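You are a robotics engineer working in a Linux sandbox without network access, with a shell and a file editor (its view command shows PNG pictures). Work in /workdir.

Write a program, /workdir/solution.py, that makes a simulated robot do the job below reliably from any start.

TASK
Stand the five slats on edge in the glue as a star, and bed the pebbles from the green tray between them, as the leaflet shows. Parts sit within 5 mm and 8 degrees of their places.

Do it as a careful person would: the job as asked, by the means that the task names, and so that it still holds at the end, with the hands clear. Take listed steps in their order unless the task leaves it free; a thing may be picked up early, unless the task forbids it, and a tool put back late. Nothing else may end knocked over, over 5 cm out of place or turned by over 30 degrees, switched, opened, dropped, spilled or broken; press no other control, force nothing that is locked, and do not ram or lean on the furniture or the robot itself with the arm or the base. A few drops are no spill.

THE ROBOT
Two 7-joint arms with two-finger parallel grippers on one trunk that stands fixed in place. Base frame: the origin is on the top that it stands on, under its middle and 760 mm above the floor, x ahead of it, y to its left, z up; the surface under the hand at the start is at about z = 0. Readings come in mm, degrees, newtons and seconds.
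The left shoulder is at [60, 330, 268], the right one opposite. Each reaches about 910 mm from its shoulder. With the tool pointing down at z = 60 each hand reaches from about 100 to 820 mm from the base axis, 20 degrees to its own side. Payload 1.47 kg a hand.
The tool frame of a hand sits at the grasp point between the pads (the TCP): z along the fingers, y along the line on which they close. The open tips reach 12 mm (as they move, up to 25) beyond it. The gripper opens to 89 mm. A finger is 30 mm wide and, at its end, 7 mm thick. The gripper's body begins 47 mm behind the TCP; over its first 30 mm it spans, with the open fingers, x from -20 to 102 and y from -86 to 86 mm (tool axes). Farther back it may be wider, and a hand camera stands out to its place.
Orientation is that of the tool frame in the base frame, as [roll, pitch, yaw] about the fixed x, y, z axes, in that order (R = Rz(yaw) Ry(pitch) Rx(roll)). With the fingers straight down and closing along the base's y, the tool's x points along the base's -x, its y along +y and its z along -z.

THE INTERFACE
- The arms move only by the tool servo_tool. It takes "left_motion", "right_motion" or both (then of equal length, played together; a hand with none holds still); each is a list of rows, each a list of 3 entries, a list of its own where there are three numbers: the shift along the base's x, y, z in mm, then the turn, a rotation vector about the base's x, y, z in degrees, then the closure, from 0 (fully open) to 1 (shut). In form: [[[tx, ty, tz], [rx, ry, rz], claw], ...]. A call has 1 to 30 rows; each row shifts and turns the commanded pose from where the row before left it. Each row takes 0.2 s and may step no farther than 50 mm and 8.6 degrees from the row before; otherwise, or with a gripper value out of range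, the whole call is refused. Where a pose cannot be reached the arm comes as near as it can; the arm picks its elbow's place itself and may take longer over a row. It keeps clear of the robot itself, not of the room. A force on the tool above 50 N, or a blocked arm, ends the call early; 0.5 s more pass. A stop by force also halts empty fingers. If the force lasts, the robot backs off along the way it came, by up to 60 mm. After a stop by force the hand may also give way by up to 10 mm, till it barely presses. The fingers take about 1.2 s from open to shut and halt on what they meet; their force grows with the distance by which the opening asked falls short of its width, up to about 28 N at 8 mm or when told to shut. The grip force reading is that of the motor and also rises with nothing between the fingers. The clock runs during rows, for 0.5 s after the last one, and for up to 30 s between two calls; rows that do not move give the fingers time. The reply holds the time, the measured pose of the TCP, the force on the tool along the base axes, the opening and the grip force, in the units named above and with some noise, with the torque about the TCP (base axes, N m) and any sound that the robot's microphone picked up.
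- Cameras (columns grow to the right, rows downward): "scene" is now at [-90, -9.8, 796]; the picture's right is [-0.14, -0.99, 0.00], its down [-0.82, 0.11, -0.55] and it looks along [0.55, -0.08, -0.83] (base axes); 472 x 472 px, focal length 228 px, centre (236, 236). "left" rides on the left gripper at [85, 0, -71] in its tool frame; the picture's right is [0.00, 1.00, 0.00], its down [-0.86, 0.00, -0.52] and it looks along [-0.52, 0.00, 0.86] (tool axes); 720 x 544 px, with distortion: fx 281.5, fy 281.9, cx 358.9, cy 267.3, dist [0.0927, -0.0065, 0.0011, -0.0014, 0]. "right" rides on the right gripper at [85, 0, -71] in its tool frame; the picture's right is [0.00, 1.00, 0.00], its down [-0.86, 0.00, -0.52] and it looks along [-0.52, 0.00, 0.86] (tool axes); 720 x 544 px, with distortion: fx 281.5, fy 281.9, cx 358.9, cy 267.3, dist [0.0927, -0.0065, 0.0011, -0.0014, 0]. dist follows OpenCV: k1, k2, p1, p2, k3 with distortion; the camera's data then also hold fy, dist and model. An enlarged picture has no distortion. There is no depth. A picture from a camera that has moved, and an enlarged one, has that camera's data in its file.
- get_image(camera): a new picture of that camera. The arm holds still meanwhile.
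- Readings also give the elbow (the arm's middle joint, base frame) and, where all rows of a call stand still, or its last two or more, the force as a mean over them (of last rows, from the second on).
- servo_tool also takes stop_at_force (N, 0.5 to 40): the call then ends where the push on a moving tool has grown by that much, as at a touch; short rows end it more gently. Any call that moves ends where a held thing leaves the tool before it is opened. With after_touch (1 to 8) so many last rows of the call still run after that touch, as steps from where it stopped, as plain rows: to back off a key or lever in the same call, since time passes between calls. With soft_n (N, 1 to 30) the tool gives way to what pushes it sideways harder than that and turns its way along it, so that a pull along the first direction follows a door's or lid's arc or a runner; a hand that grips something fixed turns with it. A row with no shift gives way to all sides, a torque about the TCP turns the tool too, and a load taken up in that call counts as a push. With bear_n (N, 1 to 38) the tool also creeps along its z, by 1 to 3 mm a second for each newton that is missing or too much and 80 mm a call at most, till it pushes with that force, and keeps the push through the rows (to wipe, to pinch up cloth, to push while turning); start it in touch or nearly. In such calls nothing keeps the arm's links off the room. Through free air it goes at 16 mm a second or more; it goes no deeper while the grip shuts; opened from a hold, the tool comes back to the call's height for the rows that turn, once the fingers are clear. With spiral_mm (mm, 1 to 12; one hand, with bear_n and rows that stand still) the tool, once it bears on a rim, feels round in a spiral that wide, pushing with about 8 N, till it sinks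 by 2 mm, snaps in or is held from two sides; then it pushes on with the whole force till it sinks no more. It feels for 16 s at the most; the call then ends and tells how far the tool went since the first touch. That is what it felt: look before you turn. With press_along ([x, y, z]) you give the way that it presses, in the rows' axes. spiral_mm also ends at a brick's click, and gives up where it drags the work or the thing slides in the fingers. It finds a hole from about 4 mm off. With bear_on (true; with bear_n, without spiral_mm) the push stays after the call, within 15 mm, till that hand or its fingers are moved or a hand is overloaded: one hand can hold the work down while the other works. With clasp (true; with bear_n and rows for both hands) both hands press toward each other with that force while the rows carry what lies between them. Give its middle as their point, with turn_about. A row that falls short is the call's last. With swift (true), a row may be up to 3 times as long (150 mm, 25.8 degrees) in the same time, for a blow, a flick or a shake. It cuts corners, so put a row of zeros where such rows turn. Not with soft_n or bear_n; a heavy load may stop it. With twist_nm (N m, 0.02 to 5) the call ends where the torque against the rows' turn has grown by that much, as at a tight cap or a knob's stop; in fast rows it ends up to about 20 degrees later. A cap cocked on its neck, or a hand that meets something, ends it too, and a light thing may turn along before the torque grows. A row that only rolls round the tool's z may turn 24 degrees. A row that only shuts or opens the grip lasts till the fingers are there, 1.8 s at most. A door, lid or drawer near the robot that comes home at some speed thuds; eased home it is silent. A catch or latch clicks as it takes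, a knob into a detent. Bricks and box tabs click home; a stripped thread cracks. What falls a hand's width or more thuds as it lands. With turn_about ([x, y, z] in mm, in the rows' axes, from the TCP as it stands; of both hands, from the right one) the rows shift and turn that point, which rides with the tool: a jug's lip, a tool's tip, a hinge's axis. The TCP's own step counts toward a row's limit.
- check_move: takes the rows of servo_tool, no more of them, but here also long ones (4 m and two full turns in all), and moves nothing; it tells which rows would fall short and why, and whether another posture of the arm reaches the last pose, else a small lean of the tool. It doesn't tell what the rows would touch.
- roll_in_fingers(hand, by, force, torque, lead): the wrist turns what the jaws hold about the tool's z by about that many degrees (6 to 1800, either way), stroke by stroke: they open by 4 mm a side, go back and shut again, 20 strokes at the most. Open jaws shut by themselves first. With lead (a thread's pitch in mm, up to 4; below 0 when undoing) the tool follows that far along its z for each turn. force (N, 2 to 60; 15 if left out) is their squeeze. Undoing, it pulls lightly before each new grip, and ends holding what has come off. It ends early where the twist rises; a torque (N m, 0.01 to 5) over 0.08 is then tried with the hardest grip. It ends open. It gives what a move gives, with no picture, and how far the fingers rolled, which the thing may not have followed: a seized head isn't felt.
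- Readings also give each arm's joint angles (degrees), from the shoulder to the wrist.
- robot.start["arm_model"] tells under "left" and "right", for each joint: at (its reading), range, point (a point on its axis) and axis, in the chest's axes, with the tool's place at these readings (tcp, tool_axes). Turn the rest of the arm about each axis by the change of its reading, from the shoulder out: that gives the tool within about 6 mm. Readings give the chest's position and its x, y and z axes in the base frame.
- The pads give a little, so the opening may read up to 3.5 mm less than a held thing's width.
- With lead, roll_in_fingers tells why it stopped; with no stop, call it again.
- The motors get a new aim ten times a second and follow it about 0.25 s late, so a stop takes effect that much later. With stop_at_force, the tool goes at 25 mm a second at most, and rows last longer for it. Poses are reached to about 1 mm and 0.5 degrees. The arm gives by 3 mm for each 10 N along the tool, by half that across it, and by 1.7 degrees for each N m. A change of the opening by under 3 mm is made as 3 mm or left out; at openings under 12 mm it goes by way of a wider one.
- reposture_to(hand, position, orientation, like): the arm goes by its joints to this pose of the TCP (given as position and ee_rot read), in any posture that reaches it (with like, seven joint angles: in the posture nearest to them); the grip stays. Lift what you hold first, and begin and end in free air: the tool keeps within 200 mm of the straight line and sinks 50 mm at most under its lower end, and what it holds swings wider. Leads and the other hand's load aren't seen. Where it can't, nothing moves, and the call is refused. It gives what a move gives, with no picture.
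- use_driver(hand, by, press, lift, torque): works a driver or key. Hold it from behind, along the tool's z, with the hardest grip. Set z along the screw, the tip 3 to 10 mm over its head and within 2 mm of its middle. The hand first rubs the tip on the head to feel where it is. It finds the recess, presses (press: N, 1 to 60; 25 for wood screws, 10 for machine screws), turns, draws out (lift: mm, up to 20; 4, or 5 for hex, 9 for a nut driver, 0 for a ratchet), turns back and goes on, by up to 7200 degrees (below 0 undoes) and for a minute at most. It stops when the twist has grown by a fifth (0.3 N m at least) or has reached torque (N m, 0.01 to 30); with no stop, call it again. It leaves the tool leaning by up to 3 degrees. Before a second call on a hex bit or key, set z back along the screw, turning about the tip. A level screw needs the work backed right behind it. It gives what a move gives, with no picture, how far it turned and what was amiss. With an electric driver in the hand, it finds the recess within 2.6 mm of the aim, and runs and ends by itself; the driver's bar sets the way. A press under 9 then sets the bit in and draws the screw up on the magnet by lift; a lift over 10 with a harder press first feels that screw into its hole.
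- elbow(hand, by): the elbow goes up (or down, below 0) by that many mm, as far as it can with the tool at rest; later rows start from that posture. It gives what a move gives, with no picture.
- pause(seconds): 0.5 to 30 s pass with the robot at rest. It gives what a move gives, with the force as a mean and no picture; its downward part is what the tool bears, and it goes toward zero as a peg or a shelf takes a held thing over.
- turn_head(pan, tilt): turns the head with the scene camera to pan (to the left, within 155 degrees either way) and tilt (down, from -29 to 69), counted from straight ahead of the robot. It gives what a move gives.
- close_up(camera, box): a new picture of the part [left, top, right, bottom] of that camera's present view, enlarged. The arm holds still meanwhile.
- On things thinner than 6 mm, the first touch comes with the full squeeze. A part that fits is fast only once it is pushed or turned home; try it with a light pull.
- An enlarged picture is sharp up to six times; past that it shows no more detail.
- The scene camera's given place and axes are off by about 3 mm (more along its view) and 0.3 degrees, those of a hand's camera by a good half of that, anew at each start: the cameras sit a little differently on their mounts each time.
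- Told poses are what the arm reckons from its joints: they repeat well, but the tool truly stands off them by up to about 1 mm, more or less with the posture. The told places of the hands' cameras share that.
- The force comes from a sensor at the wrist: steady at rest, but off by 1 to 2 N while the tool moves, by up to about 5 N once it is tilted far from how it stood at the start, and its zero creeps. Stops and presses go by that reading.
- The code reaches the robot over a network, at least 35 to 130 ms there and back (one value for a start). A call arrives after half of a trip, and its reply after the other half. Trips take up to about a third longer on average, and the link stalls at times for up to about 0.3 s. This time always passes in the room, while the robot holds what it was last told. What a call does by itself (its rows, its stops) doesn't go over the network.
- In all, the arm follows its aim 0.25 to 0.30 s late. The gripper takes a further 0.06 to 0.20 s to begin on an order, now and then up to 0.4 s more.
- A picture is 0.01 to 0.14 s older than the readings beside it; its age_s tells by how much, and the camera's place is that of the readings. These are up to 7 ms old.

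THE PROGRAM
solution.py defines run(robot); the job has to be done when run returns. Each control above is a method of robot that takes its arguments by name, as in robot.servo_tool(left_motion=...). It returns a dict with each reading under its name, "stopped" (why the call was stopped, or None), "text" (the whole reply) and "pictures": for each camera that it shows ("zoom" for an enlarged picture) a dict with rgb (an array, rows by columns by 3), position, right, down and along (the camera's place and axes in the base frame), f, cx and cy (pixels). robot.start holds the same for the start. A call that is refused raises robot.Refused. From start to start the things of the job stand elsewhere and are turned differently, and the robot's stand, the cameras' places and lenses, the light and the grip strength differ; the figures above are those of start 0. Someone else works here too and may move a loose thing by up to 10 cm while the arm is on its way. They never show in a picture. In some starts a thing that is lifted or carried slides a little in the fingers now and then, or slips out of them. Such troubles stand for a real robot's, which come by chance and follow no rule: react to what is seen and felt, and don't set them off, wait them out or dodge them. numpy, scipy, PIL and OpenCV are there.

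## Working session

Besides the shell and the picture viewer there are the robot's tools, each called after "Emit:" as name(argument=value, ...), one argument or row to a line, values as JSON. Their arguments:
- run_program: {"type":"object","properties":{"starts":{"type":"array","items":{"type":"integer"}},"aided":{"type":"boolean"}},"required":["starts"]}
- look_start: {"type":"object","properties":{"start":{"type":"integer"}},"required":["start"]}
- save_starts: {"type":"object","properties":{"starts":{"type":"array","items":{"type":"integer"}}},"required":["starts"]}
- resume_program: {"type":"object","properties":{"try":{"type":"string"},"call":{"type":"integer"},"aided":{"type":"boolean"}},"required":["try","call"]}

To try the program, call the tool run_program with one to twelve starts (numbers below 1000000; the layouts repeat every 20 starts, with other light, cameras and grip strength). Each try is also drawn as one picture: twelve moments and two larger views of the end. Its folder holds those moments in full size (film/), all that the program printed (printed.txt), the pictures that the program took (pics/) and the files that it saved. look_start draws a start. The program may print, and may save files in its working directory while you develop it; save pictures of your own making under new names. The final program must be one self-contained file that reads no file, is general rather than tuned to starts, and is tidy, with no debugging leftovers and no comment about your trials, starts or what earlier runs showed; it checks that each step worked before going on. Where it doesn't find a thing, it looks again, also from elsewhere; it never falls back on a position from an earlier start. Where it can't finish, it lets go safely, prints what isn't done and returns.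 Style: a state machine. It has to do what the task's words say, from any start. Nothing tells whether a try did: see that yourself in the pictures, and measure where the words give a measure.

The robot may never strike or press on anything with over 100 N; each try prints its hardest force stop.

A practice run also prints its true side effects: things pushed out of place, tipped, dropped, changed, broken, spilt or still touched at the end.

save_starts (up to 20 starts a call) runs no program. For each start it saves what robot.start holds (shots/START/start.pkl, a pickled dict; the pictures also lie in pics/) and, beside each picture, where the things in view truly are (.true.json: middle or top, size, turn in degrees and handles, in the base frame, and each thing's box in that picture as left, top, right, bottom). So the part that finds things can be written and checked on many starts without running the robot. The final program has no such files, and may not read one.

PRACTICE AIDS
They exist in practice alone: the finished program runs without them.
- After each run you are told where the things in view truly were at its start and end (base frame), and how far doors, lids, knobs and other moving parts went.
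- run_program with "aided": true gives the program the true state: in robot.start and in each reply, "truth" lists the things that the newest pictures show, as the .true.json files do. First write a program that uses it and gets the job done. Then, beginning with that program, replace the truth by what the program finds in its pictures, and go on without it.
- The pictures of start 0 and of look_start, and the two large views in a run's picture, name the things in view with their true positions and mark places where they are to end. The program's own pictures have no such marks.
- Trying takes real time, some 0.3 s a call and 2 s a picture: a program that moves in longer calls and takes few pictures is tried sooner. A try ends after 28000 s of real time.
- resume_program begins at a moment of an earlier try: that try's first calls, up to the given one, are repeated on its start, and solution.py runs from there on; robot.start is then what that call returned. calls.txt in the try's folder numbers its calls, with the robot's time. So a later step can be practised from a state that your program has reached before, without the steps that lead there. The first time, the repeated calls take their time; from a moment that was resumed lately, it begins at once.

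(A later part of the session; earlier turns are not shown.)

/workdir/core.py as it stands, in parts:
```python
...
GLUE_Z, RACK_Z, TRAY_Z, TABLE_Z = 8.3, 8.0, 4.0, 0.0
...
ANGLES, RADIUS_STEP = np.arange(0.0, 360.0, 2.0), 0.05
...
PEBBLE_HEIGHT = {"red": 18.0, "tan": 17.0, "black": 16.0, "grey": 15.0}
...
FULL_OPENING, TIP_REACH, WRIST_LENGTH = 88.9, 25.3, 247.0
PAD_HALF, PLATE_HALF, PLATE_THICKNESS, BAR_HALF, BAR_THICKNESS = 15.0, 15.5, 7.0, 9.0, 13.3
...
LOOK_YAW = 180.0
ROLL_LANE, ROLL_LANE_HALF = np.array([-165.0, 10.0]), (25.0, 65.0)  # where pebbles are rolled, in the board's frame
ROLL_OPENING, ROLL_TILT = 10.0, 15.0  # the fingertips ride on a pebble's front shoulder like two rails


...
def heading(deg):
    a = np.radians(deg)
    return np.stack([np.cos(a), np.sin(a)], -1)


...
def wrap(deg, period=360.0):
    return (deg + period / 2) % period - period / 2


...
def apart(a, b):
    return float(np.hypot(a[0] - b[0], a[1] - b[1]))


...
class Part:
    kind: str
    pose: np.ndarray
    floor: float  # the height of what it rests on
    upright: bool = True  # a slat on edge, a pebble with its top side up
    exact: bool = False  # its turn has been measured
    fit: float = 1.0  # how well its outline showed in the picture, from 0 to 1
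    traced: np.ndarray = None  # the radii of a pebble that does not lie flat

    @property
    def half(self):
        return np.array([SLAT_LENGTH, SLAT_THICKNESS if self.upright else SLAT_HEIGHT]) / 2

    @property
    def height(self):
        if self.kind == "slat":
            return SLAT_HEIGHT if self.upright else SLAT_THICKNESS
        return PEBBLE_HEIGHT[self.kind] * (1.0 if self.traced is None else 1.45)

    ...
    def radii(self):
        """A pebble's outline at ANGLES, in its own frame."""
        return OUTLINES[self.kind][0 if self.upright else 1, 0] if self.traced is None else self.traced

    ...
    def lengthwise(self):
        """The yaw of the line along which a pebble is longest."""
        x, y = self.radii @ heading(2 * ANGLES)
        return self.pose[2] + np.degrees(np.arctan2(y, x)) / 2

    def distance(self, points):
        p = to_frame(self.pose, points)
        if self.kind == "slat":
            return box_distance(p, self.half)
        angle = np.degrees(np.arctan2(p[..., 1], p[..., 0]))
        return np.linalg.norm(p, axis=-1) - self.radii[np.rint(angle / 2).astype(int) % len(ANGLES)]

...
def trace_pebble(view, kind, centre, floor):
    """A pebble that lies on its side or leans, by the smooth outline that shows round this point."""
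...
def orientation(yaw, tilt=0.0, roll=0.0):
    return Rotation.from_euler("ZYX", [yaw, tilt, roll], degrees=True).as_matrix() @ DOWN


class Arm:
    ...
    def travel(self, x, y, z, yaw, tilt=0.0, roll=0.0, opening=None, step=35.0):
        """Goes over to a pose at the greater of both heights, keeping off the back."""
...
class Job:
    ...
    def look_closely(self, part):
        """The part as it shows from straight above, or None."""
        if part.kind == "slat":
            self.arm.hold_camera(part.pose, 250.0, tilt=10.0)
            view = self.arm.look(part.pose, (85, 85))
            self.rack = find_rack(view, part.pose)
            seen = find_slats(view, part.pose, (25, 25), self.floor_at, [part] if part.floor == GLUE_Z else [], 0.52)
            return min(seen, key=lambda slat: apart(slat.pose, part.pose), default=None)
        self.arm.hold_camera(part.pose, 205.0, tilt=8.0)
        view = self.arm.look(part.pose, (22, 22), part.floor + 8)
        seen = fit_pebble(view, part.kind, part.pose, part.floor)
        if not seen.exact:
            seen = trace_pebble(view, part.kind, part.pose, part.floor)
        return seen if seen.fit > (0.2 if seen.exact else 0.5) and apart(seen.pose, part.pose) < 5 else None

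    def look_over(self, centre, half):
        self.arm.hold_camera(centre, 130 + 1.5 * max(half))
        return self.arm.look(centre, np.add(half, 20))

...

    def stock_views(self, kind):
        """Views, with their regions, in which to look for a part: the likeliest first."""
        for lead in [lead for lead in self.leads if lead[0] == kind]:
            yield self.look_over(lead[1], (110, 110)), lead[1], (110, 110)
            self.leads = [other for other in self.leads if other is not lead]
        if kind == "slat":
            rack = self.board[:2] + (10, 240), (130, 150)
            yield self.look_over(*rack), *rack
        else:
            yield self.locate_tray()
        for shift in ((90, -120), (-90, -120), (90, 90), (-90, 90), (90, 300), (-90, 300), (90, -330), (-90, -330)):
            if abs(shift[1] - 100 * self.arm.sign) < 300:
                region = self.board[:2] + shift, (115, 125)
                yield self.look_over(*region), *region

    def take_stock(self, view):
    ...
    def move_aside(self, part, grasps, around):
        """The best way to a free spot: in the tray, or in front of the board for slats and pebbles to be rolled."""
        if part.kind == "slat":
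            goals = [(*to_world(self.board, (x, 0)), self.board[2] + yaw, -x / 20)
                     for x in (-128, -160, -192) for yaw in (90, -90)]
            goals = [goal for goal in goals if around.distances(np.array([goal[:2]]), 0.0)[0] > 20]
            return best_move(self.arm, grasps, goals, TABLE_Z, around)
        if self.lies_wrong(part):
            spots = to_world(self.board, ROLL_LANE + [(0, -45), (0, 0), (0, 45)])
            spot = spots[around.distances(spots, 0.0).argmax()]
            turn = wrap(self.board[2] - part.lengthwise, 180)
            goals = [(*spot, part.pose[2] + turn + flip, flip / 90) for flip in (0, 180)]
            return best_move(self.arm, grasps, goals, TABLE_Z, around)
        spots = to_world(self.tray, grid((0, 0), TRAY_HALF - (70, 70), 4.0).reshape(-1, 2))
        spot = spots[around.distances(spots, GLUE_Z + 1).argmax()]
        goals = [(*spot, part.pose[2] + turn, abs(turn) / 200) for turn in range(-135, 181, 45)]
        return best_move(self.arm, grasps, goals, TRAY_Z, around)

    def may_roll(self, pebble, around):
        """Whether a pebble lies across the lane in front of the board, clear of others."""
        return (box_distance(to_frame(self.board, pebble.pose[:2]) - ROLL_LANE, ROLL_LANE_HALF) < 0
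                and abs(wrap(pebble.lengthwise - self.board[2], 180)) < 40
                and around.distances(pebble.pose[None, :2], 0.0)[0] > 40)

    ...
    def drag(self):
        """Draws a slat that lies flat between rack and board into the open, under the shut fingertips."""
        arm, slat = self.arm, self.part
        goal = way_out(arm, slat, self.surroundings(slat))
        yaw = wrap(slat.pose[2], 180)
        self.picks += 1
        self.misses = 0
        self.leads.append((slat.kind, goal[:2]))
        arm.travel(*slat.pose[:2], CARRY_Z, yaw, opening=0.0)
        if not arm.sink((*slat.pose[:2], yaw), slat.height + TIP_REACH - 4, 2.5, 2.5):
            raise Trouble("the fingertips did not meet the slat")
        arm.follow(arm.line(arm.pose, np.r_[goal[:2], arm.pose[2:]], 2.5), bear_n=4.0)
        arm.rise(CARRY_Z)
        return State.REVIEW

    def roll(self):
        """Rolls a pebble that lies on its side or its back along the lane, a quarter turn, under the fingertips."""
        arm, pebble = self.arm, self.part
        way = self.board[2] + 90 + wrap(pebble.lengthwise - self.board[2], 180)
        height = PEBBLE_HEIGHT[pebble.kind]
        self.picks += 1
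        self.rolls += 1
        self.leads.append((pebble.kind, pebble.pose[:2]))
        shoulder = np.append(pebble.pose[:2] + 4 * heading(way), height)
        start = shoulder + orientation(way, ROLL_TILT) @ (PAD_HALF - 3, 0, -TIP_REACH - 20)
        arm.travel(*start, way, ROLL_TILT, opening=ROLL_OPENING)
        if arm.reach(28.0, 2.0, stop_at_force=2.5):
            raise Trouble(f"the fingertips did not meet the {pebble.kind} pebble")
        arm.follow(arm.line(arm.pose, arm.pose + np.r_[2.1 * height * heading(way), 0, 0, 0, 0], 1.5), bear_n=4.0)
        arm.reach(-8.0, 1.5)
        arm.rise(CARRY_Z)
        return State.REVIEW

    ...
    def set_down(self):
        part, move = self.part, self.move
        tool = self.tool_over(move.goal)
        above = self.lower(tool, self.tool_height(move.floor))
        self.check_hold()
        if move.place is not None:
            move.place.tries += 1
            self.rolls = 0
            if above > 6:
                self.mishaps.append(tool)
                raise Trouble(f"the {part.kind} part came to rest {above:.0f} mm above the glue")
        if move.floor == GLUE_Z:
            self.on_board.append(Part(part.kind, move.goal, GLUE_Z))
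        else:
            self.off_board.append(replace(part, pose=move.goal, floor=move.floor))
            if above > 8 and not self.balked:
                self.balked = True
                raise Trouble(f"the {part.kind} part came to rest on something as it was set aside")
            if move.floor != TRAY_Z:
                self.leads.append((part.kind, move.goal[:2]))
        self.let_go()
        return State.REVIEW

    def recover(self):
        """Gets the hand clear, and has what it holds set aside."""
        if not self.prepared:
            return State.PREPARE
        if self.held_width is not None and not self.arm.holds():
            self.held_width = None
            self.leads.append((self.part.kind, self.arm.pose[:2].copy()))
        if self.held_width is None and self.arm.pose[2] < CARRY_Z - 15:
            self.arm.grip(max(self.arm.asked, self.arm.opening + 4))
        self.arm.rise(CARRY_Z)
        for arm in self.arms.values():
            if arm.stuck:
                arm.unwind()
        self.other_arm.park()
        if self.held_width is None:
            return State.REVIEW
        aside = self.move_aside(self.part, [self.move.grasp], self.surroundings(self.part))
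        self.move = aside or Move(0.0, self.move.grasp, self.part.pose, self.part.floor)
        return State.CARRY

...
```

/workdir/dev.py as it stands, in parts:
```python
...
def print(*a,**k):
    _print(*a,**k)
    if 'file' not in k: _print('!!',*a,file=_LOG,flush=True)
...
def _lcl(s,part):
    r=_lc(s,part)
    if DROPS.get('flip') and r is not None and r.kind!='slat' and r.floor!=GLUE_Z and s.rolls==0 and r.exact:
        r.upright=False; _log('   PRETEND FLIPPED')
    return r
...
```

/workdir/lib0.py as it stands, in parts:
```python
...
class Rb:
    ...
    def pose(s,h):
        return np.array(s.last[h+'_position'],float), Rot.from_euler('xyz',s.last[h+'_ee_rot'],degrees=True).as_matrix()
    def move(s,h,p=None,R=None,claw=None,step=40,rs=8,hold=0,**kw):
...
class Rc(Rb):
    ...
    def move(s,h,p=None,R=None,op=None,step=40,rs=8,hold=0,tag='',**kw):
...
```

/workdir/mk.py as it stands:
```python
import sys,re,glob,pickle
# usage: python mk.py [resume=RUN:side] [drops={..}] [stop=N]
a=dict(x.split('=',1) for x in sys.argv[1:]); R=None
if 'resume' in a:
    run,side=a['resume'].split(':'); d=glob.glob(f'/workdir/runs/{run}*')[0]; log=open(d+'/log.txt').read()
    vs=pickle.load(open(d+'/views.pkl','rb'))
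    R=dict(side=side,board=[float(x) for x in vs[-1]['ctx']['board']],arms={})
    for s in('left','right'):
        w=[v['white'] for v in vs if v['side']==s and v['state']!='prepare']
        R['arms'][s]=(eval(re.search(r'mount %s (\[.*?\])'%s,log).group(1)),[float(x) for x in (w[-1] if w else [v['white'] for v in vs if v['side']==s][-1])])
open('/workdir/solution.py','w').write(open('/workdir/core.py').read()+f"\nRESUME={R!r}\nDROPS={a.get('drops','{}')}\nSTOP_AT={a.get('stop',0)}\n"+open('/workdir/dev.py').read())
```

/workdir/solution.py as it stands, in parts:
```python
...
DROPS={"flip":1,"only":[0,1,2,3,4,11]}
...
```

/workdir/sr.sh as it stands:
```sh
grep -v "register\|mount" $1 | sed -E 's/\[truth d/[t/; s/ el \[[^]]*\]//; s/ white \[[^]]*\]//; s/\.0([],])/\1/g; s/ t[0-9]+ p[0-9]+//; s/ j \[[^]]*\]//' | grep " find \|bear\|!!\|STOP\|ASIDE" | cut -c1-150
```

```bash
cd /workdir && grep EXP runs/031_start64/log.txt
```

```text
EXP black 15 10 4.0 [196.0, -86.5, 41.5] ([195.0, -85.0, 8.0], 2.0, 0)
EXP    [196.5, -81.7, 40.7] [-0.7, -1.2, 4.4] ([195.0, -84.0, 8.0], 2.0, 1)
EXP    [195.8, -76.8, 39.2] [-0.6, -1.0, 3.6] ([195.0, -84.0, 8.0], 2.0, 1)
EXP    [195.6, -73.0, 38.2] [-0.2, -0.4, 1.9] ([195.0, -85.0, 8.0], 2.0, 0)
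EXP    [195.4, -68.3, 36.9] [-0.1, -0.9, 3.2] ([195.0, -84.0, 8.0], 1.0, 1)
EXP    [196.0, -63.3, 35.8] [0.0, -0.4, 2.1] ([196.0, -84.0, 8.0], 1.0, 1)
EXP  end ([196.0, -84.0, 8.0], 1.0, 1)
EXP black 8 10 4.0 [196.7, -89.2, 41.2] ([196.0, -84.0, 8.0], 1.0, 1)
EXP    [196.1, -85.1, 41.7] [-0.9, -1.7, 5.8] ([195.0, -82.0, 9.0], 1.0, 14)
EXP    [196.5, -79.4, 42.3] [0.0, -0.5, 3.6] ([196.0, -79.0, 10.0], 2.0, 31)
EXP    [196.5, -75.1, 43.0] [-0.5, -0.6, 4.7] ([196.0, -76.0, 10.0], 2.0, 44)
EXP    [196.8, -70.3, 42.7] [0.1, -0.3, 3.4] ([196.0, -73.0, 10.0], 2.0, 60)
EXP    [196.8, -65.6, 42.7] [0.0, -0.7, 4.5] ([196.0, -71.0, 10.0], 2.0, 73)
EXP  end None
EXP black 0 10 4.0 [195.8, -81.0, 33.6] None
EXP    [196.7, -76.6, 25.9] [-0.4, -1.1, 4.5] None
EXP    [196.6, -71.6, 26.0] [0.0, -0.4, 1.0] None
EXP    [196.6, -66.8, 26.1] [-0.2, -1.4, 3.8] None
EXP    [196.6, -61.6, 25.8] [-0.1, -1.0, 3.4] None
EXP    [196.6, -56.7, 25.9] [-0.3, -1.5, 3.9] None
EXP  end None
EXP black 8 16 4.0 [196.8, -77.8, 34.4] None
EXP    [197.3, -74.5, 27.5] [-0.5, -1.6, 5.0] None
EXP    [197.0, -69.7, 27.8] [-0.2, -1.1, 4.0] None
EXP    [197.0, -64.7, 27.7] [0.0, -1.5, 3.7] ([188.0, -110.0, 9.0], 12.0, 176)
EXP    [197.1, -59.6, 27.6] [0.3, -1.1, 3.7] ([188.0, -110.0, 9.0], 12.0, 176)
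EXP    [197.1, -55.2, 27.8] [-0.3, -1.8, 4.8] ([188.0, -110.0, 9.0], 12.0, 176)
EXP  end ([188.0, -110.0, 9.0], 12.0, 176)
EXP black 8 10 10.0 [188.7, -115.2, 42.1] ([189.0, -110.0, 8.0], 13.0, 176)
EXP    [189.5, -110.1, 41.8] [-1.7, -0.9, 9.5] ([189.0, -107.0, 9.0], 12.0, 167)
EXP    [189.3, -104.2, 41.9] [-1.3, -0.5, 11.6] ([189.0, -104.0, 9.0], 11.0, 148)
EXP    [189.5, -100.1, 41.8] [-2.6, -1.1, 12.0] ([190.0, -102.0, 9.0], 10.0, 136)
EXP    [189.4, -95.5, 42.2] [0.1, -1.2, 9.5] ([190.0, -100.0, 9.0], 10.0, 122)
EXP    [189.3, -89.3, 41.9] [-0.3, 0.4, 9.5] ([189.0, -97.0, 10.0], 8.0, 104)
EXP  end ([190.0, -103.0, 9.0], 5.0, 141)
EXP black 8 0 10.0 [190.9, -108.5, 43.7] ([190.0, -102.0, 9.0], 5.0, 140)
EXP    [191.0, -103.6, 44.1] [-1.8, -2.1, 10.9] ([190.0, -100.0, 9.0], 4.0, 126)
EXP    [190.8, -97.1, 43.9] [-1.4, 0.2, 11.7] ([190.0, -97.0, 10.0], 3.0, 107)
EXP    [191.6, -92.8, 43.9] [-0.1, 0.3, 7.6] ([190.0, -95.0, 10.0], 2.0, 94)
EXP    [191.5, -87.3, 43.5] [1.2, 0.7, 9.6] ([190.0, -92.0, 10.0], -1.0, 78)
EXP    [191.9, -82.3, 42.9] [0.6, 1.5, 8.5] ([190.0, -90.0, 10.0], -3.0, 63)
EXP  end ([189.0, -79.0, 8.0], -2.0, 1)
```

View /workdir/runs/031_start64/film.png

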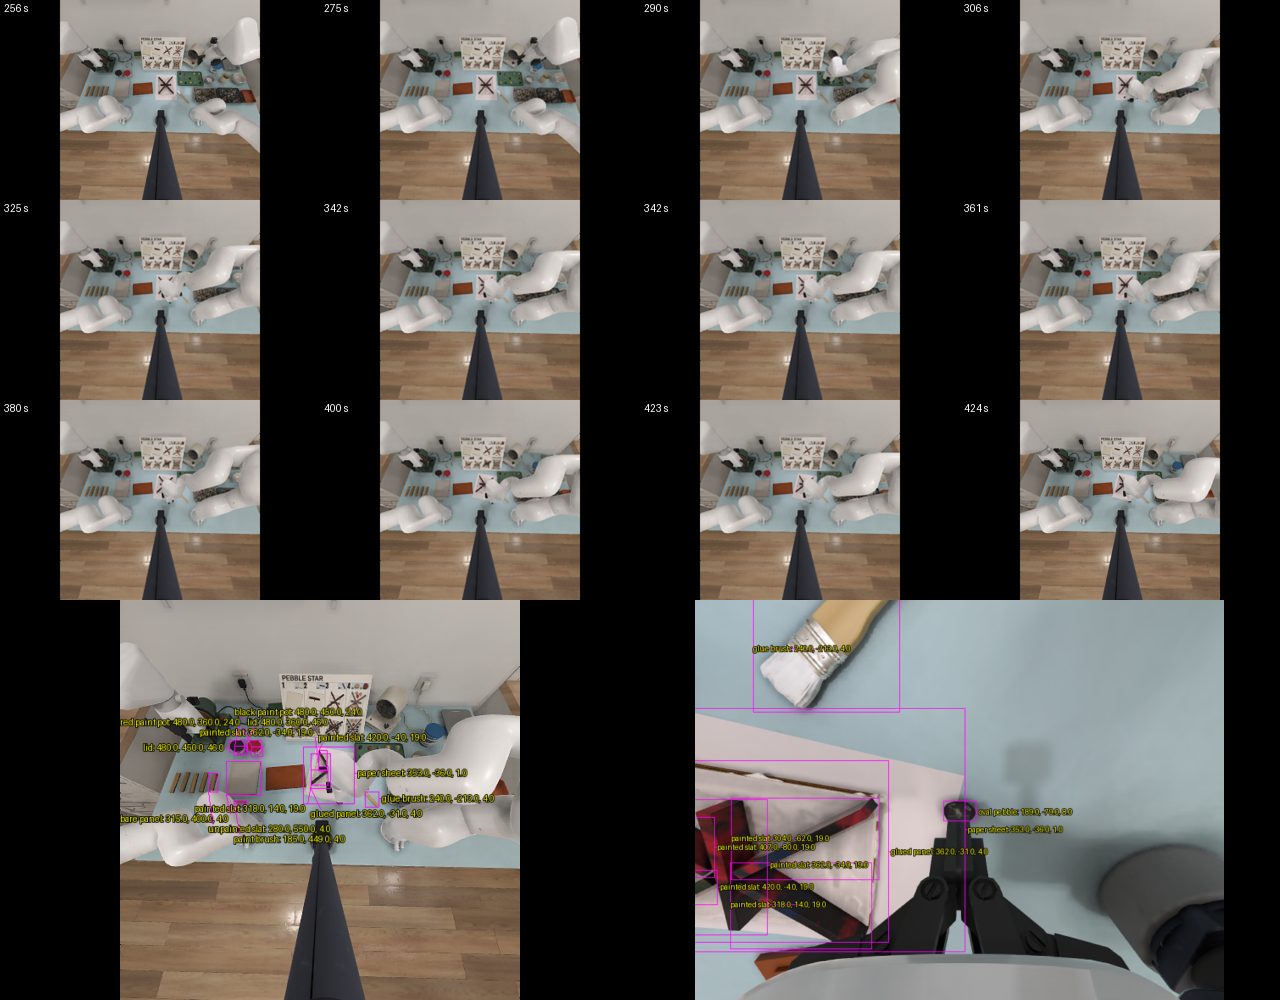

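```bash
cd /workdir && python - <<'EOF'
import json,glob,numpy as np
for s in range(20):
    T={}
    for f in glob.glob(f'shots/{s}/pics/*.true.json')+glob.glob(f'shots/{s}/*.true.json'):
        d=json.load(open(f)); d=d['things'] if isinstance(d,dict) else d
        for t in d: T[t['name']]=t
    b=T.get('glued panel'); p=T.get('paper sheet'); br=T.get('glue brush')
    c=lambda t: t and (t.get('centre') or t.get('middle'))
    print(s,c(b),b and b.get('yaw'),c(p),p and p.get('size'),p and p.get('yaw'),c(br),br and br.get('yaw'))
EOF
```

```text
0 None None None None None None None
1 None None None None None None None
2 None None None None None None None
3 None None None None None None None
4 None None None None None None None
5 None None None None None None None
6 None None None None None None None
7 None None None None None None None
8 None None None None None None None
9 None None None None None None None
10 None None None None None None None
11 None None None None None None None
12 None None None None None None None
13 None None None None None None None
14 None None None None None None None
15 None None None None None None None
16 None None None None None None None
17 None None None None None None None
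18 None None None None None None None
19 None None None None None None None
```

```bash
cd /workdir && python - <<'EOF'
s=open('core.py').read()
def rep(a,b,n=1):
    global s
    assert s.count(a)==n,(a,s.count(a))
    s=s.replace(a,b)
rep('''ROLL_LANE, ROLL_LANE_HALF = np.array([-165.0, 10.0]), (25.0, 65.0)  # where pebbles are rolled, in the board's frame
ROLL_OPENING, ROLL_TILT = 10.0, 15.0  # the fingertips ride on a pebble's front shoulder like two rails
''','''LANE, LANE_HALF = np.array([-190.0, 10.0]), (18.0, 65.0)  # for rolling pebbles: before the board, off its paper
ROLL_TILTS = (7.0, 4.0, 9.0)  # too little and the pebble slides, too much and the fingertips do
''')
s=s.replace("ROLL_LANE","LANE")
rep('''        height = PEBBLE_HEIGHT[pebble.kind]
        self.picks += 1
''','''        tilt = ROLL_TILTS[self.rolls % len(ROLL_TILTS)]
        self.picks += 1
''')
rep('''        shoulder = np.append(pebble.pose[:2] + 4 * heading(way), height)
        start = shoulder + orientation(way, ROLL_TILT) @ (PAD_HALF - 3, 0, -TIP_REACH - 20)
        arm.travel(*start, way, ROLL_TILT, opening=ROLL_OPENING)
''','''        top = np.append(pebble.pose[:2], PEBBLE_HEIGHT[pebble.kind])
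        start = top + orientation(way, tilt) @ (PAD_HALF - 5, 0, -TIP_REACH - 20)
        arm.travel(*start, way, tilt, opening=1.2 * pebble.radii.mean())
''')
rep("np.r_[2.1 * height * heading(way), 0, 0, 0, 0], 1.5), bear_n=4.0)","np.r_[42 * heading(way), 0, 0, 0, 0], 1.5), bear_n=5.0)")
open('core.py','w').write(s)
d=open('dev.py').read()
d=d.replace("r.floor!=GLUE_Z and s.rolls==0 and r.exact","r.floor!=GLUE_Z and s.rolls<DROPS['flip'] and r.exact")
open('dev.py','w').write(d)
EOF
python mk.py resume=028:right 'drops={"flip":6,"only":[0,1,2,3,4,5,7,11,15]}' && python -c "import solution"
```

```text
(no output)
```

Emit:
resume_program(
  try="028_start64",
  call=143,
  aided=true,
)

```text
start 64: the program ran to its end; ended at 1959 s after 825 calls; force stops 0; side effects: none; picture: runs/032_start64/film.png
truly, at the start (base frame, mm): painted slat middle [312.0, 267.0, 19.0], turned -83.0 degrees; painted slat middle [317.0, 227.0, 19.0], turned -83.0 degrees; painted slat middle [321.0, 187.0, 19.0], turned -83.0 degrees; painted slat middle [326.0, 147.0, 19.0], turned -83.0 degrees; painted slat middle [331.0, 108.0, 19.0], turned -83.0 degrees; oval pebble middle [504.0, -254.0, 13.0], turned -5.0 degrees; oval pebble middle [450.0, -403.0, 13.0], turned 4.0 degrees; oval pebble middle [509.0, -402.0, 12.0], turned -11.0 degrees; oval pebble middle [395.0, -302.0, 12.0], turned -10.0 degrees; oval pebble middle [509.0, -349.0, 12.0], turned -10.0 degrees; oval pebble middle [396.0, -201.0, 12.0], turned 4.0 degrees; oval pebble middle [508.0, -202.0, 12.0], turned -23.0 degrees; oval pebble middle [393.0, -253.0, 12.0], turned -20.0 degrees; oval pebble middle [396.0, -403.0, 12.0], turned -15.0 degrees; oval pebble middle [449.0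, -303.0, 12.0], turned 12.0 degrees; oval pebble middle [448.0, -253.0, 12.0], turned 16.0 degrees
truly, at the end (base frame, mm): painted slat middle [307.0, -85.0, 19.0], turned -50.0 degrees; painted slat middle [411.0, -82.0, 19.0], turned -126.0 degrees; painted slat middle [305.0, -8.0, 19.0], turned -126.0 degrees; painted slat middle [409.0, -6.0, 19.0], turned -50.0 degrees; painted slat middle [358.0, -46.0, 19.0], turned 2.0 degrees; oval pebble middle [450.0, -403.0, 13.0], turned 4.0 degrees; oval pebble middle [395.0, -302.0, 12.0], turned -10.0 degrees; oval pebble middle [379.0, -1.0, 16.0], turned -103.0 degrees; oval pebble middle [396.0, -403.0, 12.0], turned -15.0 degrees; oval pebble middle [449.0, -303.0, 12.0], turned 12.0 degrees; oval pebble middle [167.0, 4.0, 11.0], turned 2.0 degrees; oval pebble middle [401.0, 16.0, 16.0], turned -143.0 degrees; oval pebble middle [396.0, -350.0, 12.0], turned -5.0 degrees; speckled round pebble middle [313.0, -443.0, 10.0], turned -109.0 degrees; large speckled angular pebble middle [312.0, -470.0, 9.0], turned 99.0 degrees; small veined angular pebble middle [323.0, -458.0, 7.0], turned -66.0 degrees
truly, parts that move: blower dial turns from 0 (shut) to 100 (open) degrees: 0 at the start, 0 to 0 on the way, 0 at the end
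The star is complete.
```

```bash
cd /workdir && sh sr.sh runs/032_start64/log.txt | sed -E 's/ of [0-9]+ \[t \[[^]]*\]//; s/\([0-9.]+\) //'
```

```text
17 find red [503.2, -252.7, -5.4] 4.0 False z 13.0 dyaw 0 tilt 0]
17 plan red grasp [-0.4, -0.1, 280] w 28.9 4.5 4.0 cost 0.1 to ASIDE shift [169.2, -85.1, -11.9] room 50.0
39 find red [168.7, -85.4, -14] 0.0 False z 9.0 dyaw 0 tilt 0]
      bear [168.7, -92.6, 41.5, 89.2, 7, 0.1] -> [169.6, -49.5, 43.1, 89.2, 6.9, -0.2] [1.7, -0.6, 4.6] op 16.8
50 find red [167.5, -62, 0] 0.0 True z 12.0 dyaw -3 tilt 122]
      bear [167.1, -68.9, 46.4, 85.1, 4.2, -0.1] -> [169.4, -27.4, 43.8, 85.1, 4.3, 0.1] [-1.5, -0.5, 5.3] op 15.2
61 find red [169.8, -49.9, 11.5] 0.0 False z 9.0 dyaw -2 tilt 176]
      bear [172.6, -55.7, 43.1, 115.1, 8.7, 0] -> [155.9, -15.6, 43, 115.1, 8.9, -0.2] [-0.1, -0.3, 5.1] op 17.2
72 find red [162.9, -34.2, 0] 0.0 True z 11.0 dyaw 20 tilt 91]
      bear [165.6, -39.3, 47.1, 111.3, 7, -0.1] -> [151.4, -2.6, 40.5, 111.3, 7.3, -0] [0.1, -2, 5.4] op 15.6
83 find red [158.4, -18.2, 42.1] 0.0 False z 9.0 dyaw -0 tilt 0]
83 plan red grasp [-0.1, 0.4, 190] w 24.0 4.5 4.0 cost 0.0 to ASIDE shift [169.1, -84.9, -11.9] room 50.0
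105 find red [169, -83.3, -11.6] 0.0 False z 9.0 dyaw -0 tilt 0]
      bear [169.4, -90.6, 40.7, 91.9, 4.3, -0.2] -> [170.1, -47.7, 43.4, 91.8, 4.2, -0.4] [1.7, 0.2, 4.1] op 17.2
116 find red [168.6, -59.7, 0] 0.0 True z 12.0 dyaw -2 tilt 122]
      bear [169.3, -64.5, 46.8, 86.7, 9, -0.1] -> [171, -23.4, 42.9, 86.6, 8.9, -0.1] [-0.6, -0.2, 5.7] op 14.8
127 find red [172, -47.7, 14.1] 0.0 False z 9.0 dyaw -2 tilt 176]
      bear [175, -52.8, 43.1, 117.3, 7.1, -0.1] -> [155.4, -14.3, 42.5, 117.4, 7.2, -0.4] [1.1, 0.3, 4.2] op 16.4
138 find red [163.7, -32.6, 0] 0.0 True z 11.0 dyaw 22 tilt 91]
      bear [167.6, -38.5, 46.3, 113.3, 4, -0.2] -> [151.2, -1.6, 41.2, 113.3, 4.3, 0] [-0.7, -3.3, 8.3] op 15.2
149 find red [158.7, -15, 42.1] 0.0 True z 9.0 dyaw -0 tilt 0]
176 find tan [396.3, -200.5, 4.6] 4.0 False z 12.0 dyaw -1 tilt 0]
176 plan tan grasp [-0.4, 0, 270] w 28.8 4.5 4.0 cost 0.1 to ASIDE shift [168.9, -85, -4.4] room 50.0
198 find tan [168.6, -84.5, -5.1] 0.0 False z 8.0 dyaw 0 tilt 0]
      bear [169.1, -90.2, 41.2, 90.4, 7.1, -0.4] -> [169.1, -49.8, 28.9, 90.5, 7.1, -0.2] [0, 0.4, 0.3] op 15.6
209 find tan [171.2, -80.8, -6.2] 0.0 False z 8.0 dyaw 0 tilt 0]
      bear [171.3, -87.3, 41, 89.6, 3.9, -0.1] -> [171.4, -45.3, 39, 89.6, 4.1, -0.2] [0.2, -1.1, 3.8] op 15.2
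220 find tan [172.5, -58.8, -8.4] 0.0 False z 8.0 dyaw -1 tilt 0]
      bear [172.5, -64.9, 41.6, 87.3, 8.8, 0] -> [175, -25.8, 27.3, 87.3, 8.8, 0] [-0.3, 0.2, -0.2] op 15.6
233 find tan [173.8, -60.2, -6.9] 0.0 False z 8.0 dyaw -0 tilt 0]
      bear [174.6, -66, 41.4, 89, 6.9, -0.1] -> [174.2, -27.2, 30.2, 89, 6.9, -0.1] [0, 0, -0.2] op 15.2
244 find tan [175.5, -58.6, -6.2] 0.0 False z 8.0 dyaw 0 tilt 0]
      bear [175.8, -65.3, 40.9, 89.8, 4, 0] -> [176.3, -23.3, 39.3, 89.8, 4.1, 0] [-0.2, -1.7, 5.8] op 15.6
255 find tan [177.3, -31, -6.4] 0.0 False z 8.0 dyaw -1 tilt 0]
      bear [177.8, -38, 41.7, 89.7, 8.7, -0.1] -> [177.7, 1.6, 27.1, 89.8, 8.8, -0.1] [-0.5, -2.1, 4.8] op 15.6
267 find tan [179.2, -30.7, -6.5] 0.0 True z 8.0 dyaw -1 tilt 0]
293 find black [392.9, -252.6, -20.2] 4.0 False z 12.0 dyaw 0 tilt 0]
293 plan black grasp [-0, -0.3, 175] w 20.9 4.5 4.0 cost 0.0 to ASIDE shift [169.5, -85.3, 2.3] room 50.0
315 find black [170.6, -84.8, 2.4] 0.0 False z 8.0 dyaw -0 tilt 0]
      bear [170.4, -91, 40.4, 91.8, 7, -0] -> [170.8, -48.4, 40.5, 91.8, 6.9, -0.1] [1.4, 0.3, 4.3] op 14.4
326 find black [174, -44.1, 0] 0.0 True z 9.0 dyaw -11 tilt 128]
      bear [173.3, -50.8, 42.4, 81.2, 4, 0.1] -> [179.3, -10.3, 39.2, 81.2, 4.3, -0] [0, -1.7, 5.7] op 13.7
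337 find black [176.8, -23.9, -6.5] 0.0 False z 8.0 dyaw -0 tilt 0]
      bear [177.2, -29.5, 40.7, 83.1, 8.8, 0.3] -> [182.8, 13.1, 40.1, 83.1, 8.7, 0.2] [0.6, 0.3, 3.7] op 14.4
348 find black [181.3, 6.5, -0.3] 0.0 False z 8.0 dyaw 0 tilt 177]
      bear [181.1, 0.2, 41.4, 89.1, 7.2, -0] -> [181.7, 42.8, 38.7, 89.1, 7, -0.1] [1, 1.4, 3.7] op 15.2
364 find black [181, 36, -0.4] 0.0 False z 8.0 dyaw -1 tilt 0]
364 plan black grasp [-0, -0.3, 175] w 20.9 4.5 4.0 cost 0.0 to ASIDE shift [169, -84.9, 2.2] room 50.0
385 find black [168.3, -85.6, 2.6] 0.0 False z 8.0 dyaw -1 tilt 0]
      bear [168.5, -92.3, 40.4, 91.8, 4, -0] -> [167, -49.6, 41.3, 91.8, 4, -0.2] [1.1, -0.1, 4.5] op 14.0
396 find black [165.5, -53.7, 5.4] 0.0 False z 8.0 dyaw 1 tilt 177]
      bear [165.9, -59.6, 41.6, 94.9, 8.9, -0.3] -> [163.3, -17.4, 38.8, 94.8, 8.9, -0.3] [-0.4, 1.2, 3.6] op 15.2
407 find black [163.6, -25, 12.3] 0.0 True z 8.0 dyaw -0 tilt 0]
432 find grey [451, -201.4, 17.9] 4.0 False z 12.0 dyaw 1 tilt 0]
432 plan grey grasp [-0.1, -0.2, 335] w 21.1 4.5 4.0 cost 0.0 to ASIDE shift [169.3, -85.1, 23] room 50.0
455 find grey [168.6, -84.8, 22.3] 0.0 False z 8.0 dyaw 2 tilt 0]
      bear [168.5, -90.4, 39.7, 91, 6.8, 0.1] -> [169.3, -47.9, 40.2, 90.9, 6.7, -0.1] [1.5, 0.3, 4.8] op 13.7
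466 find grey [167.5, -53.4, 0] 0.0 True z 8.0 dyaw -28 tilt 177]
466 plan grey grasp [0.1, -0.1, 235] w 22.5 4.5 4.0 cost 0.0 to ASIDE shift [169.1, -85.2, 47.2] room 50.0
487 find grey [167.9, -84.2, 0] 0.0 True z 8.0 dyaw 19 tilt 177]
487 plan grey grasp [-0.1, -0.1, 320] w 21.8 4.5 4.0 cost 0.0 to ASIDE shift [169.3, -85.1, 42.8] room 50.0
510 find grey [170.8, -84.1, 0] 0.0 True z 8.0 dyaw 61 tilt 177]
510 plan grey grasp [-0.2, -0.3, 325] w 22.5 4.5 4.0 cost 0.0 to ASIDE shift [169.1, -85, 63.9] room 50.0
534 find grey [170.4, -83.5, 0] 0.0 True z 8.0 dyaw 126 tilt 177]
534 plan grey grasp [0.3, 0.1, 280] w 20.9 4.5 4.0 cost 0.0 to ASIDE shift [169, -85.3, 70.6] room 50.0
557 find grey [168.5, -83.7, 0] 0.0 True z 8.0 dyaw -163 tilt 177]
      bear [164.9, -90.5, 39.7, 58.5, 3.9, -0.3] -> [187.7, -56.3, 27.8, 58.5, 3.9, -0.3] [0.3, 0.4, 0.4] op 13.7
601 find grey [447.8, -252.6, 15.6] 4.0 False z 12.0 dyaw 0 tilt 0]
601 plan grey grasp [-0.1, 0.2, 195] w 22.0 4.5 4.0 cost 0.0 to ASIDE shift [166.5, 4.9, 23] room 50.0
625 find grey [165.9, 5.9, 21.7] 0.0 False z 8.0 dyaw 0 tilt 0]
      bear [165.8, -1.1, 40.3, 90.2, 9, -0.1] -> [165.7, 41.8, 39.9, 90.2, 9, -0.3] [2, 0.5, 4.5] op 13.7
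636 find grey [164.4, 38.8, 0] 0.0 True z 8.0 dyaw -18 tilt 177]
636 plan grey grasp [0.1, -0.1, 245] w 22.5 4.5 4.0 cost 0.0 to ASIDE shift [166.8, 4.6, 38.4] room 50.0
657 find grey [167.2, 4.6, 0] 0.0 True z 8.0 dyaw 21 tilt 177]
      bear [167.7, -1.8, 40.4, 91.6, 6.9, -0.1] -> [167.7, 41.3, 40.7, 91.7, 6.9, -0.1] [0.3, 1.2, 4] op 14.8
668 find grey [166.7, 36.3, -5.1] 0.0 False z 8.0 dyaw 1 tilt 0]
668 plan grey grasp [-0.1, 0.2, 195] w 22.0 4.5 4.0 cost 0.0 to ASIDE shift [166.6, 4.7, 23] room 50.0
692 find grey [166.8, 6.1, 22.4] 0.0 False z 8.0 dyaw 1 tilt 0]
      bear [167.1, -2.6, 39.7, 90.8, 4, 0] -> [166.9, 40, 41.1, 90.8, 3.9, -0.1] [2.4, 0.2, 4] op 13.7
703 find grey [165, 29.5, 0] 0.0 True z 10.0 dyaw -13 tilt 128]
703 plan grey grasp [0.3, -0.1, 250] w 22.8 4.5 4.0 cost 0.0 to ASIDE shift [166.8, 4.9, 16.8] room 50.0
725 find grey [166.5, 5.1, 0] 0.0 True z 10.0 dyaw 3 tilt 128]
      bear [167.1, -0.5, 43.3, 90.6, 8.8, -0.2] -> [168, 42.1, 39.8, 90.5, 8.8, -0.3] [1.1, -0.9, 6.2] op 14.8
736 find grey [167.1, 27.5, 0] 0.0 True z 11.0 dyaw -11 tilt 93]
736 plan grey grasp [0.1, -0, 260] w 22.5 4.5 4.0 cost 0.0 to ASIDE shift [166.8, 5.1, 12.2] room 50.0
758 find grey [170.8, -83.4, 0] 0.0 True z 8.0 dyaw -166 tilt 177]
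      bear [171.1, -89.8, 40.4, 86.7, 6.8, 0.3] -> [174.5, -47.2, 40.4, 86.7, 6.9, 0] [1.9, 0.2, 3.9] op 14.4
770 find grey [178, -47.3, 150] 0.0 True z 8.0 dyaw 1 tilt 0]
792 find grey [401.8, 17.3, -136.9] 8.3 True z 16.0 dyaw 1 tilt 0]
!! The star is complete.
```

```bash
cd /workdir && sed -n '/^557 /,/^601 /p' runs/032_start64/log.txt | cut -c1-170 | head -30; cat tl.py
```

```text
557 t1456 p132 find (0.9) grey [168.5, -83.7, 0.0] 0.0 True of 31 [truth d [1.5, -1.3] z 8.0 dyaw -163 tilt 177]
557 t1456 p132 plan (0.1)
      bear [164.9, -90.5, 39.7, 58.5, 3.9, -0.3] -> [187.7, -56.3, 27.8, 58.5, 3.9, -0.3] [0.3, 0.4, 0.4] op 13.7
562 t1474 p132 roll (0.0) [187.2, -55.6, 75.9, 58.5, 3.9, -0.3] op 13.7 j [14.0, -21.0, 55.0, 157.0, 26.0, 42.0, 167.0] el [-25.0, -306.0, 552.0] 
      pebble black ([370.9, -19.2, 65.2], False, False, 0.0) [truth d [8.1, 18.2] z 16.0 dyaw -168 tilt 0]
      traced black [370.1, -22.4, 0.0] fit 0.00 r 8.0 12.1 [truth d [8.9, 21.4] z 16.0 dyaw -103 tilt 0]
567 t1484 p134 review (2.5) board [357.97, -44.89, 1.56] white [208.0, 192.0, 187.0] n 8
      pebble grey ([170.8, -83.4, -161.8], False, False, 0.59) [truth d [0.2, 0.4] z 8.0 dyaw -4 tilt 177]
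      traced grey [169.6, -82.4, 0.0] fit 0.49 r 10.6 12.9 [truth d [1.4, -0.6] z 8.0 dyaw -166 tilt 177]
      pebble grey ([170.8, -83.1, -161.9], False, False, 0.64) [truth d [0.2, 0.1] z 8.0 dyaw -4 tilt 177]
      traced grey [169.7, -82.2, 0.0] fit 0.50 r 10.5 12.9 [truth d [1.3, -0.8] z 8.0 dyaw -166 tilt 177]
      pebble grey ([170.5, -83.1, -161.7], False, False, 0.6) [truth d [0.5, 0.1] z 8.0 dyaw -4 tilt 177]
      traced grey [169.3, -82.0, 0.0] fit 0.48 r 10.6 12.8 [truth d [1.7, -1.0] z 8.0 dyaw -166 tilt 177]
      pebble grey ([170.9, -83.3, -161.7], False, False, 0.64) [truth d [0.1, 0.3] z 8.0 dyaw -4 tilt 177]
      traced grey [169.6, -82.2, 0.0] fit 0.48 r 10.5 12.8 [truth d [1.4, -0.8] z 8.0 dyaw -166 tilt 177]
      pebble grey ([170.5, -83.3, -161.6], False, False, 0.63) [truth d [0.5, 0.3] z 8.0 dyaw -4 tilt 177]
      traced grey [169.4, -82.3, 0.0] fit 0.49 r 10.5 12.9 [truth d [1.6, -0.7] z 8.0 dyaw -166 tilt 177]
      pebble grey ([170.7, -83.1, -161.8], False, False, 0.62) [truth d [0.3, 0.1] z 8.0 dyaw -4 tilt 177]
      traced grey [169.7, -82.0, 0.0] fit 0.48 r 10.3 12.8 [truth d [1.3, -1.0] z 8.0 dyaw -166 tilt 177]
      pebble grey ([170.5, -83.3, -162.1], False, False, 0.62) [truth d [0.5, 0.3] z 8.0 dyaw -4 tilt 177]
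      traced grey [169.3, -82.3, 0.0] fit 0.47 r 10.4 12.8 [truth d [1.7, -0.7] z 8.0 dyaw -166 tilt 177]
      pebble grey ([447.8, -252.6, 15.6], True, True, 0.8) [truth d [0.2, -0.4] z 12.0 dyaw 0 tilt 0]
   PRETEND FLIPPED
601 t1524 p150 find (7.7) grey [447.8, -252.6, 15.6] 4.0 False of 31 [truth d [0.2, -0.4] z 12.0 dyaw 0 tilt 0]
import pickle,cv2,numpy as np,sys,json,glob
def L(run,name): return pickle.load(open(glob.glob(f'/workdir/runs/{run}*')[0]+f'/{name}.pkl','rb'))
def show(ims,out='tmp/a.png',s=1,rot=False,cols=2):
    o=[]
    for im in ims:
        if rot: im=cv2.rotate(im,cv2.ROTATE_180)
        if im.ndim==2: im=np.dstack([im]*3)
        o.append(cv2.resize(im,None,fx=s,fy=s,interpolation=cv2.INTER_CUBIC if s>=1 else cv2.INTER_AREA))
    H=max(i.shape[0] for i in o);W=max(i.shape[1] for i in o)
    cols=min(cols,len(o)); rows=-(-len(o)//cols)
    M=np.zeros((H*rows,W*cols,3),np.uint8)
    for k,i in enumerate(o): M[k//cols*H:k//cols*H+i.shape[0],k%cols*W:k%cols*W+i.shape[1]]=i
    cv2.imwrite('/workdir/'+out,M[:,:,::-1])
def P(run,name):
    d=glob.glob(f'/workdir/runs/{run}*')[0]+'/pics/'+name
    p=json.load(open(d+'.json')); p={k:(np.array(v,float) if isinstance(v,list) else v) for k,v in p.items()}
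    p['rgb']=cv2.imread(d+'.png')[:,:,::-1].copy(); return p
ST=[0,1,6,8,11,13,19,25]
def D(s,name,run='009'): return pickle.load(open(f'/workdir/runs/{run}_start{s}/{name}.pkl','rb'))
import importlib.util as _iu
def core():
    sys.path.insert(0,'/workdir'); import core as c; return c
def VS(run):
    d=glob.glob(f'/workdir/runs/{run}*')[0]
    vs=pickle.load(open(d+'/views.pkl','rb'))
    names=sorted((f.split('/')[-1][:-4] for f in glob.glob(d+'/pics/*.png') if not f.split('/')[-1].startswith('000_')),key=lambda n:int(n.split('_')[0]))
    for v in vs:
        v['name']=names[v['n']-1] if v['n']<=len(names) else None; v['run']=run
    return vs
def V(v):
    c=core(); return c.View(P(v['run'],v['name']),v['position'],v['white'])
def PT(d):
    c=core(); return None if d is None else c.Part(d['kind'],d['pose'].copy(),d['floor'],d['upright'],d['exact'],traced=d.get('traced'))
def ortho(view,centre,half,z,step=0.25,yaw=0):
    c=core(); pts=c.grid(centre,half,step,yaw)[::-1,::-1]
    im=np.clip(view.colours(c.at_height(pts,z))*200,0,255).astype(np.uint8)
    def px(p): 
        q=c.turned(np.asarray(p)[...,:2]-np.asarray(centre)[:2],-yaw)
        return np.stack([im.shape[1]//2-q[...,1]/step,im.shape[0]//2-q[...,0]/step],-1)
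    return np.ascontiguousarray(im),px
def outline(part):
    c=core()
    if part.kind=='slat': return c.to_world(part.pose,np.array([(1,1),(1,-1),(-1,-1),(-1,1)])*part.half)
    return c.to_world(part.pose,c.heading(c.ANGLES)*part.radii[:,None])
def draw(im,px,pts,col=(0,255,0)):
    cv2.polylines(im,[np.rint(px(pts)*16).astype(np.int32)],True,col,1,cv2.LINE_AA,4)
```

```bash
cd /workdir && python - <<'EOF'
s=open('core.py').read()
def rep(a,b,n=1):
    global s
    assert s.count(a)==n,(a,s.count(a))
    s=s.replace(a,b)
a=s.index("    @property\n    def lengthwise("); b=s.index("    def distance(self, points):\n        p = to_frame")
s=s[:a]+'''    def askew(self, yaw):
        """How far a pebble's length is turned from this yaw. A nearly round one never is."""
        x, y = 2 * (self.radii[:, None] * heading(2 * ANGLES)).mean(0)
        return wrap(self.pose[2] + np.degrees(np.arctan2(y, x)) / 2 - yaw, 180) if np.hypot(x, y) > 0.75 else 0.0

'''+s[b:]
rep('''            turn = wrap(self.board[2] - part.lengthwise, 180)
            goals = [(*spot, part.pose[2] + turn + flip, flip / 90) for flip in (0, 180)]
''','''            goals = [(*spot, part.pose[2] - part.askew(self.board[2]) + flip, flip / 90) for flip in (0, 180)]
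''')
rep("abs(wrap(pebble.lengthwise - self.board[2], 180)) < 40","abs(pebble.askew(self.board[2])) < 40")
rep("self.board[2] + 90 + wrap(pebble.lengthwise - self.board[2], 180)","self.board[2] + 90 + pebble.askew(self.board[2])")
rep('''            seen = trace_pebble(view, part.kind, part.pose, part.floor)
        return seen if seen.fit''','''            traced = trace_pebble(view, part.kind, part.pose, part.floor)
            seen = traced if traced.fit > min(seen.fit, 0.55) else seen
        return seen if seen.fit''')
rep('''        for shift in ((90, -120), (-90, -120), (90, 90), (-90, 90), (90, 300), (-90, 300), (90, -330), (-90, -330)):
            if abs(shift[1] - 100 * self.arm.sign) < 300:
                region = self.board[:2] + shift, (115, 125)
                yield self.look_over(*region), *region
''','''        for y in sorted((-330, -120, 90, 300), key=lambda y: abs(y - 60 * self.arm.sign)):
            for x in (90, -120):
                region = self.board[:2] + (x, y), (115, 125)
                yield self.look_over(*region), *region
''')
rep("self.leads.append((part.kind, move.goal[:2]))","self.note_lead(move.goal)")
rep("self.leads.append((slat.kind, goal[:2]))","self.note_lead(goal)")
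rep("self.leads.append((pebble.kind, pebble.pose[:2]))","self.note_lead(pebble.pose)")
rep("self.leads.append((self.part.kind, self.arm.pose[:2].copy()))","self.note_lead(self.arm.pose)")
rep('''    def stock_views(self, kind):''','''    def note_lead(self, point):
        """Keeps in mind that the part at hand is to be looked for near this point."""
        others = [(kind, old) for kind, old in self.leads if kind != self.part.kind or apart(old, point) > 50]
        self.leads = [(self.part.kind, np.array(point[:2]))] + others

    def stock_views(self, kind):''')
rep("ROLL_TILTS = (7.0, 4.0, 9.0)","ROLL_TILTS = (7.0, 5.5, 8.5, 4.0)")
open('core.py','w').write(s)
EOF
sed -n 430,440p runs/028_start64/calls.txt; python mk.py resume=028:right 'drops={"only":[0,1,2,3,4,5,7]}' && python -c "import solution" && sed -i 's/^            j.use(RESUME\[.side.\]); return State.REVIEW/            j.leads=[(k,np.array(p)) for k,p in DROPS.get("leads",[])]; j.use(RESUME["side"]); return State.REVIEW/' dev.py && python mk.py resume=028:right 'drops={"only":[0,1,2,3,4,5,7],"leads":[("tan",(170,60))]}' && grep -n '"leads"' solution.py
```

```text
430 800.1 s servo_tool
431 804.1 s servo_tool
432 805.0 s servo_tool
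433 806.0 s servo_tool
434 806.8 s servo_tool
435 808.6 s servo_tool
436 811.9 s servo_tool
437 815.9 s servo_tool
438 815.9 s close_up
439 820.6 s servo_tool
440 820.6 s close_up
1495:DROPS={"only":[0,1,2,3,4,5,7],"leads":[("tan",(170,60))]}
1639:            j.leads=[(k,np.array(p)) for k,p in DROPS.get("leads",[])]; j.use(RESUME["side"]); return State.REVIEW
```

Emit:
resume_program(
  try="028_start64",
  call=436,
  aided=true,
)

```text
start 64: the program ran to its end; ended at 1086 s after 128 calls; force stops 0; side effects: none; picture: runs/033_start64/film.png
truly, at the start (base frame, mm): painted slat middle [312.0, 267.0, 19.0], turned -83.0 degrees; painted slat middle [317.0, 227.0, 19.0], turned -83.0 degrees; painted slat middle [321.0, 187.0, 19.0], turned -83.0 degrees; painted slat middle [326.0, 147.0, 19.0], turned -83.0 degrees; painted slat middle [331.0, 108.0, 19.0], turned -83.0 degrees; oval pebble middle [504.0, -254.0, 13.0], turned -5.0 degrees; oval pebble middle [450.0, -403.0, 13.0], turned 4.0 degrees; oval pebble middle [509.0, -402.0, 12.0], turned -11.0 degrees; oval pebble middle [395.0, -302.0, 12.0], turned -10.0 degrees; oval pebble middle [509.0, -349.0, 12.0], turned -10.0 degrees; oval pebble middle [396.0, -201.0, 12.0], turned 4.0 degrees; oval pebble middle [508.0, -202.0, 12.0], turned -23.0 degrees; oval pebble middle [393.0, -253.0, 12.0], turned -20.0 degrees; oval pebble middle [396.0, -403.0, 12.0], turned -15.0 degrees; oval pebble middle [449.0, -303.0, 12.0], turned 12.0 degrees; oval pebble middle [448.0, -253.0, 12.0], turned 16.0 degrees
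truly, at the end (base frame, mm): painted slat middle [297.0, -86.0, 19.0], turned -50.0 degrees; painted slat middle [401.0, -83.0, 19.0], turned -126.0 degrees; painted slat middle [295.0, -8.0, 19.0], turned -126.0 degrees; painted slat middle [399.0, -6.0, 19.0], turned -50.0 degrees; painted slat middle [349.0, -46.0, 19.0], turned 2.0 degrees; oval pebble middle [191.0, 223.0, 12.0], turned 14.0 degrees; oval pebble middle [392.0, -44.0, 17.0], turned 1.0 degrees; oval pebble middle [395.0, -302.0, 12.0], turned -10.0 degrees; oval pebble middle [424.0, -24.0, 17.0], turned -109.0 degrees; oval pebble middle [393.0, -253.0, 12.0], turned -20.0 degrees; oval pebble middle [396.0, -403.0, 12.0], turned -15.0 degrees; oval pebble middle [449.0, -303.0, 12.0], turned 12.0 degrees; oval pebble middle [448.0, -253.0, 12.0], turned 16.0 degrees; oval pebble middle [452.0, -202.0, 12.0], turned 19.0 degrees; oval pebble middle [396.0, -350.0, 12.0], turned -5.0 degrees; speckled round pebble middle [313.0, -443.0, 10.0], turned -109.0 degrees
The star is complete.
```

```bash
cd /workdir && sh sr.sh runs/033_start64/log.txt | sed -E 's/ of [0-9]+ \[t \[[^]]*\]//; s/\([0-9.]+\) //'
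```

```text
12 find tan [175.1, 55.2, 0] 0.0 True z 8.0 dyaw -34 tilt 177]
12 plan tan grasp [-0.1, 0.1, 235] w 28.4 4.5 4.0 cost 0.0 to ASIDE shift [159.4, -86.2, 33.7] room 50.0
35 find tan [159.3, -86.5, 0] 0.0 True z 8.0 dyaw -1 tilt 177]
      bear [160.1, -92.3, 42, 91, 7, -0] -> [160.1, -51.7, 32.6, 91, 7, -0] [0.6, 0.5, 0] op 16.0
48 find tan [161.1, -83.6, 0] 0.0 True z 8.0 dyaw 0 tilt 177]
      bear [161.8, -91.7, 42.1, 92.3, 5.5, -0.2] -> [159.5, -50.4, 33.3, 92.3, 5.5, -0.2] [0.5, 0.6, -0.1] op 16.0
61 find tan [162.3, -80.9, 0] 0.0 True z 8.0 dyaw -4 tilt 177]
      bear [162.5, -87.7, 42.5, 88.3, 8.2, 0.1] -> [165.2, -47.8, 28.7, 88.3, 8.2, 0.1] [0.8, 0.4, -0.3] op 16.0
74 find tan [164.4, -80.4, 0] 0.0 True z 8.0 dyaw -5 tilt 177]
      bear [163.9, -88.4, 41.6, 87, 3.9, 0.1] -> [166.3, -46.7, 34.6, 87, 3.9, 0.1] [0.5, 0.6, -0.1] op 15.6
88 find tan [166.1, -78.3, 0] 0.0 True z 8.0 dyaw -10 tilt 177]
      bear [166.3, -84.9, 42.6, 81.6, 7.3, -0.2] -> [171.4, -42, 42.5, 81.7, 7, 0] [-0.7, 1.4, 3.5] op 16.4
99 find tan [169.1, -40.7, 7.7] 0.0 True z 8.0 dyaw -1 tilt 0]
!! The star is complete.
```

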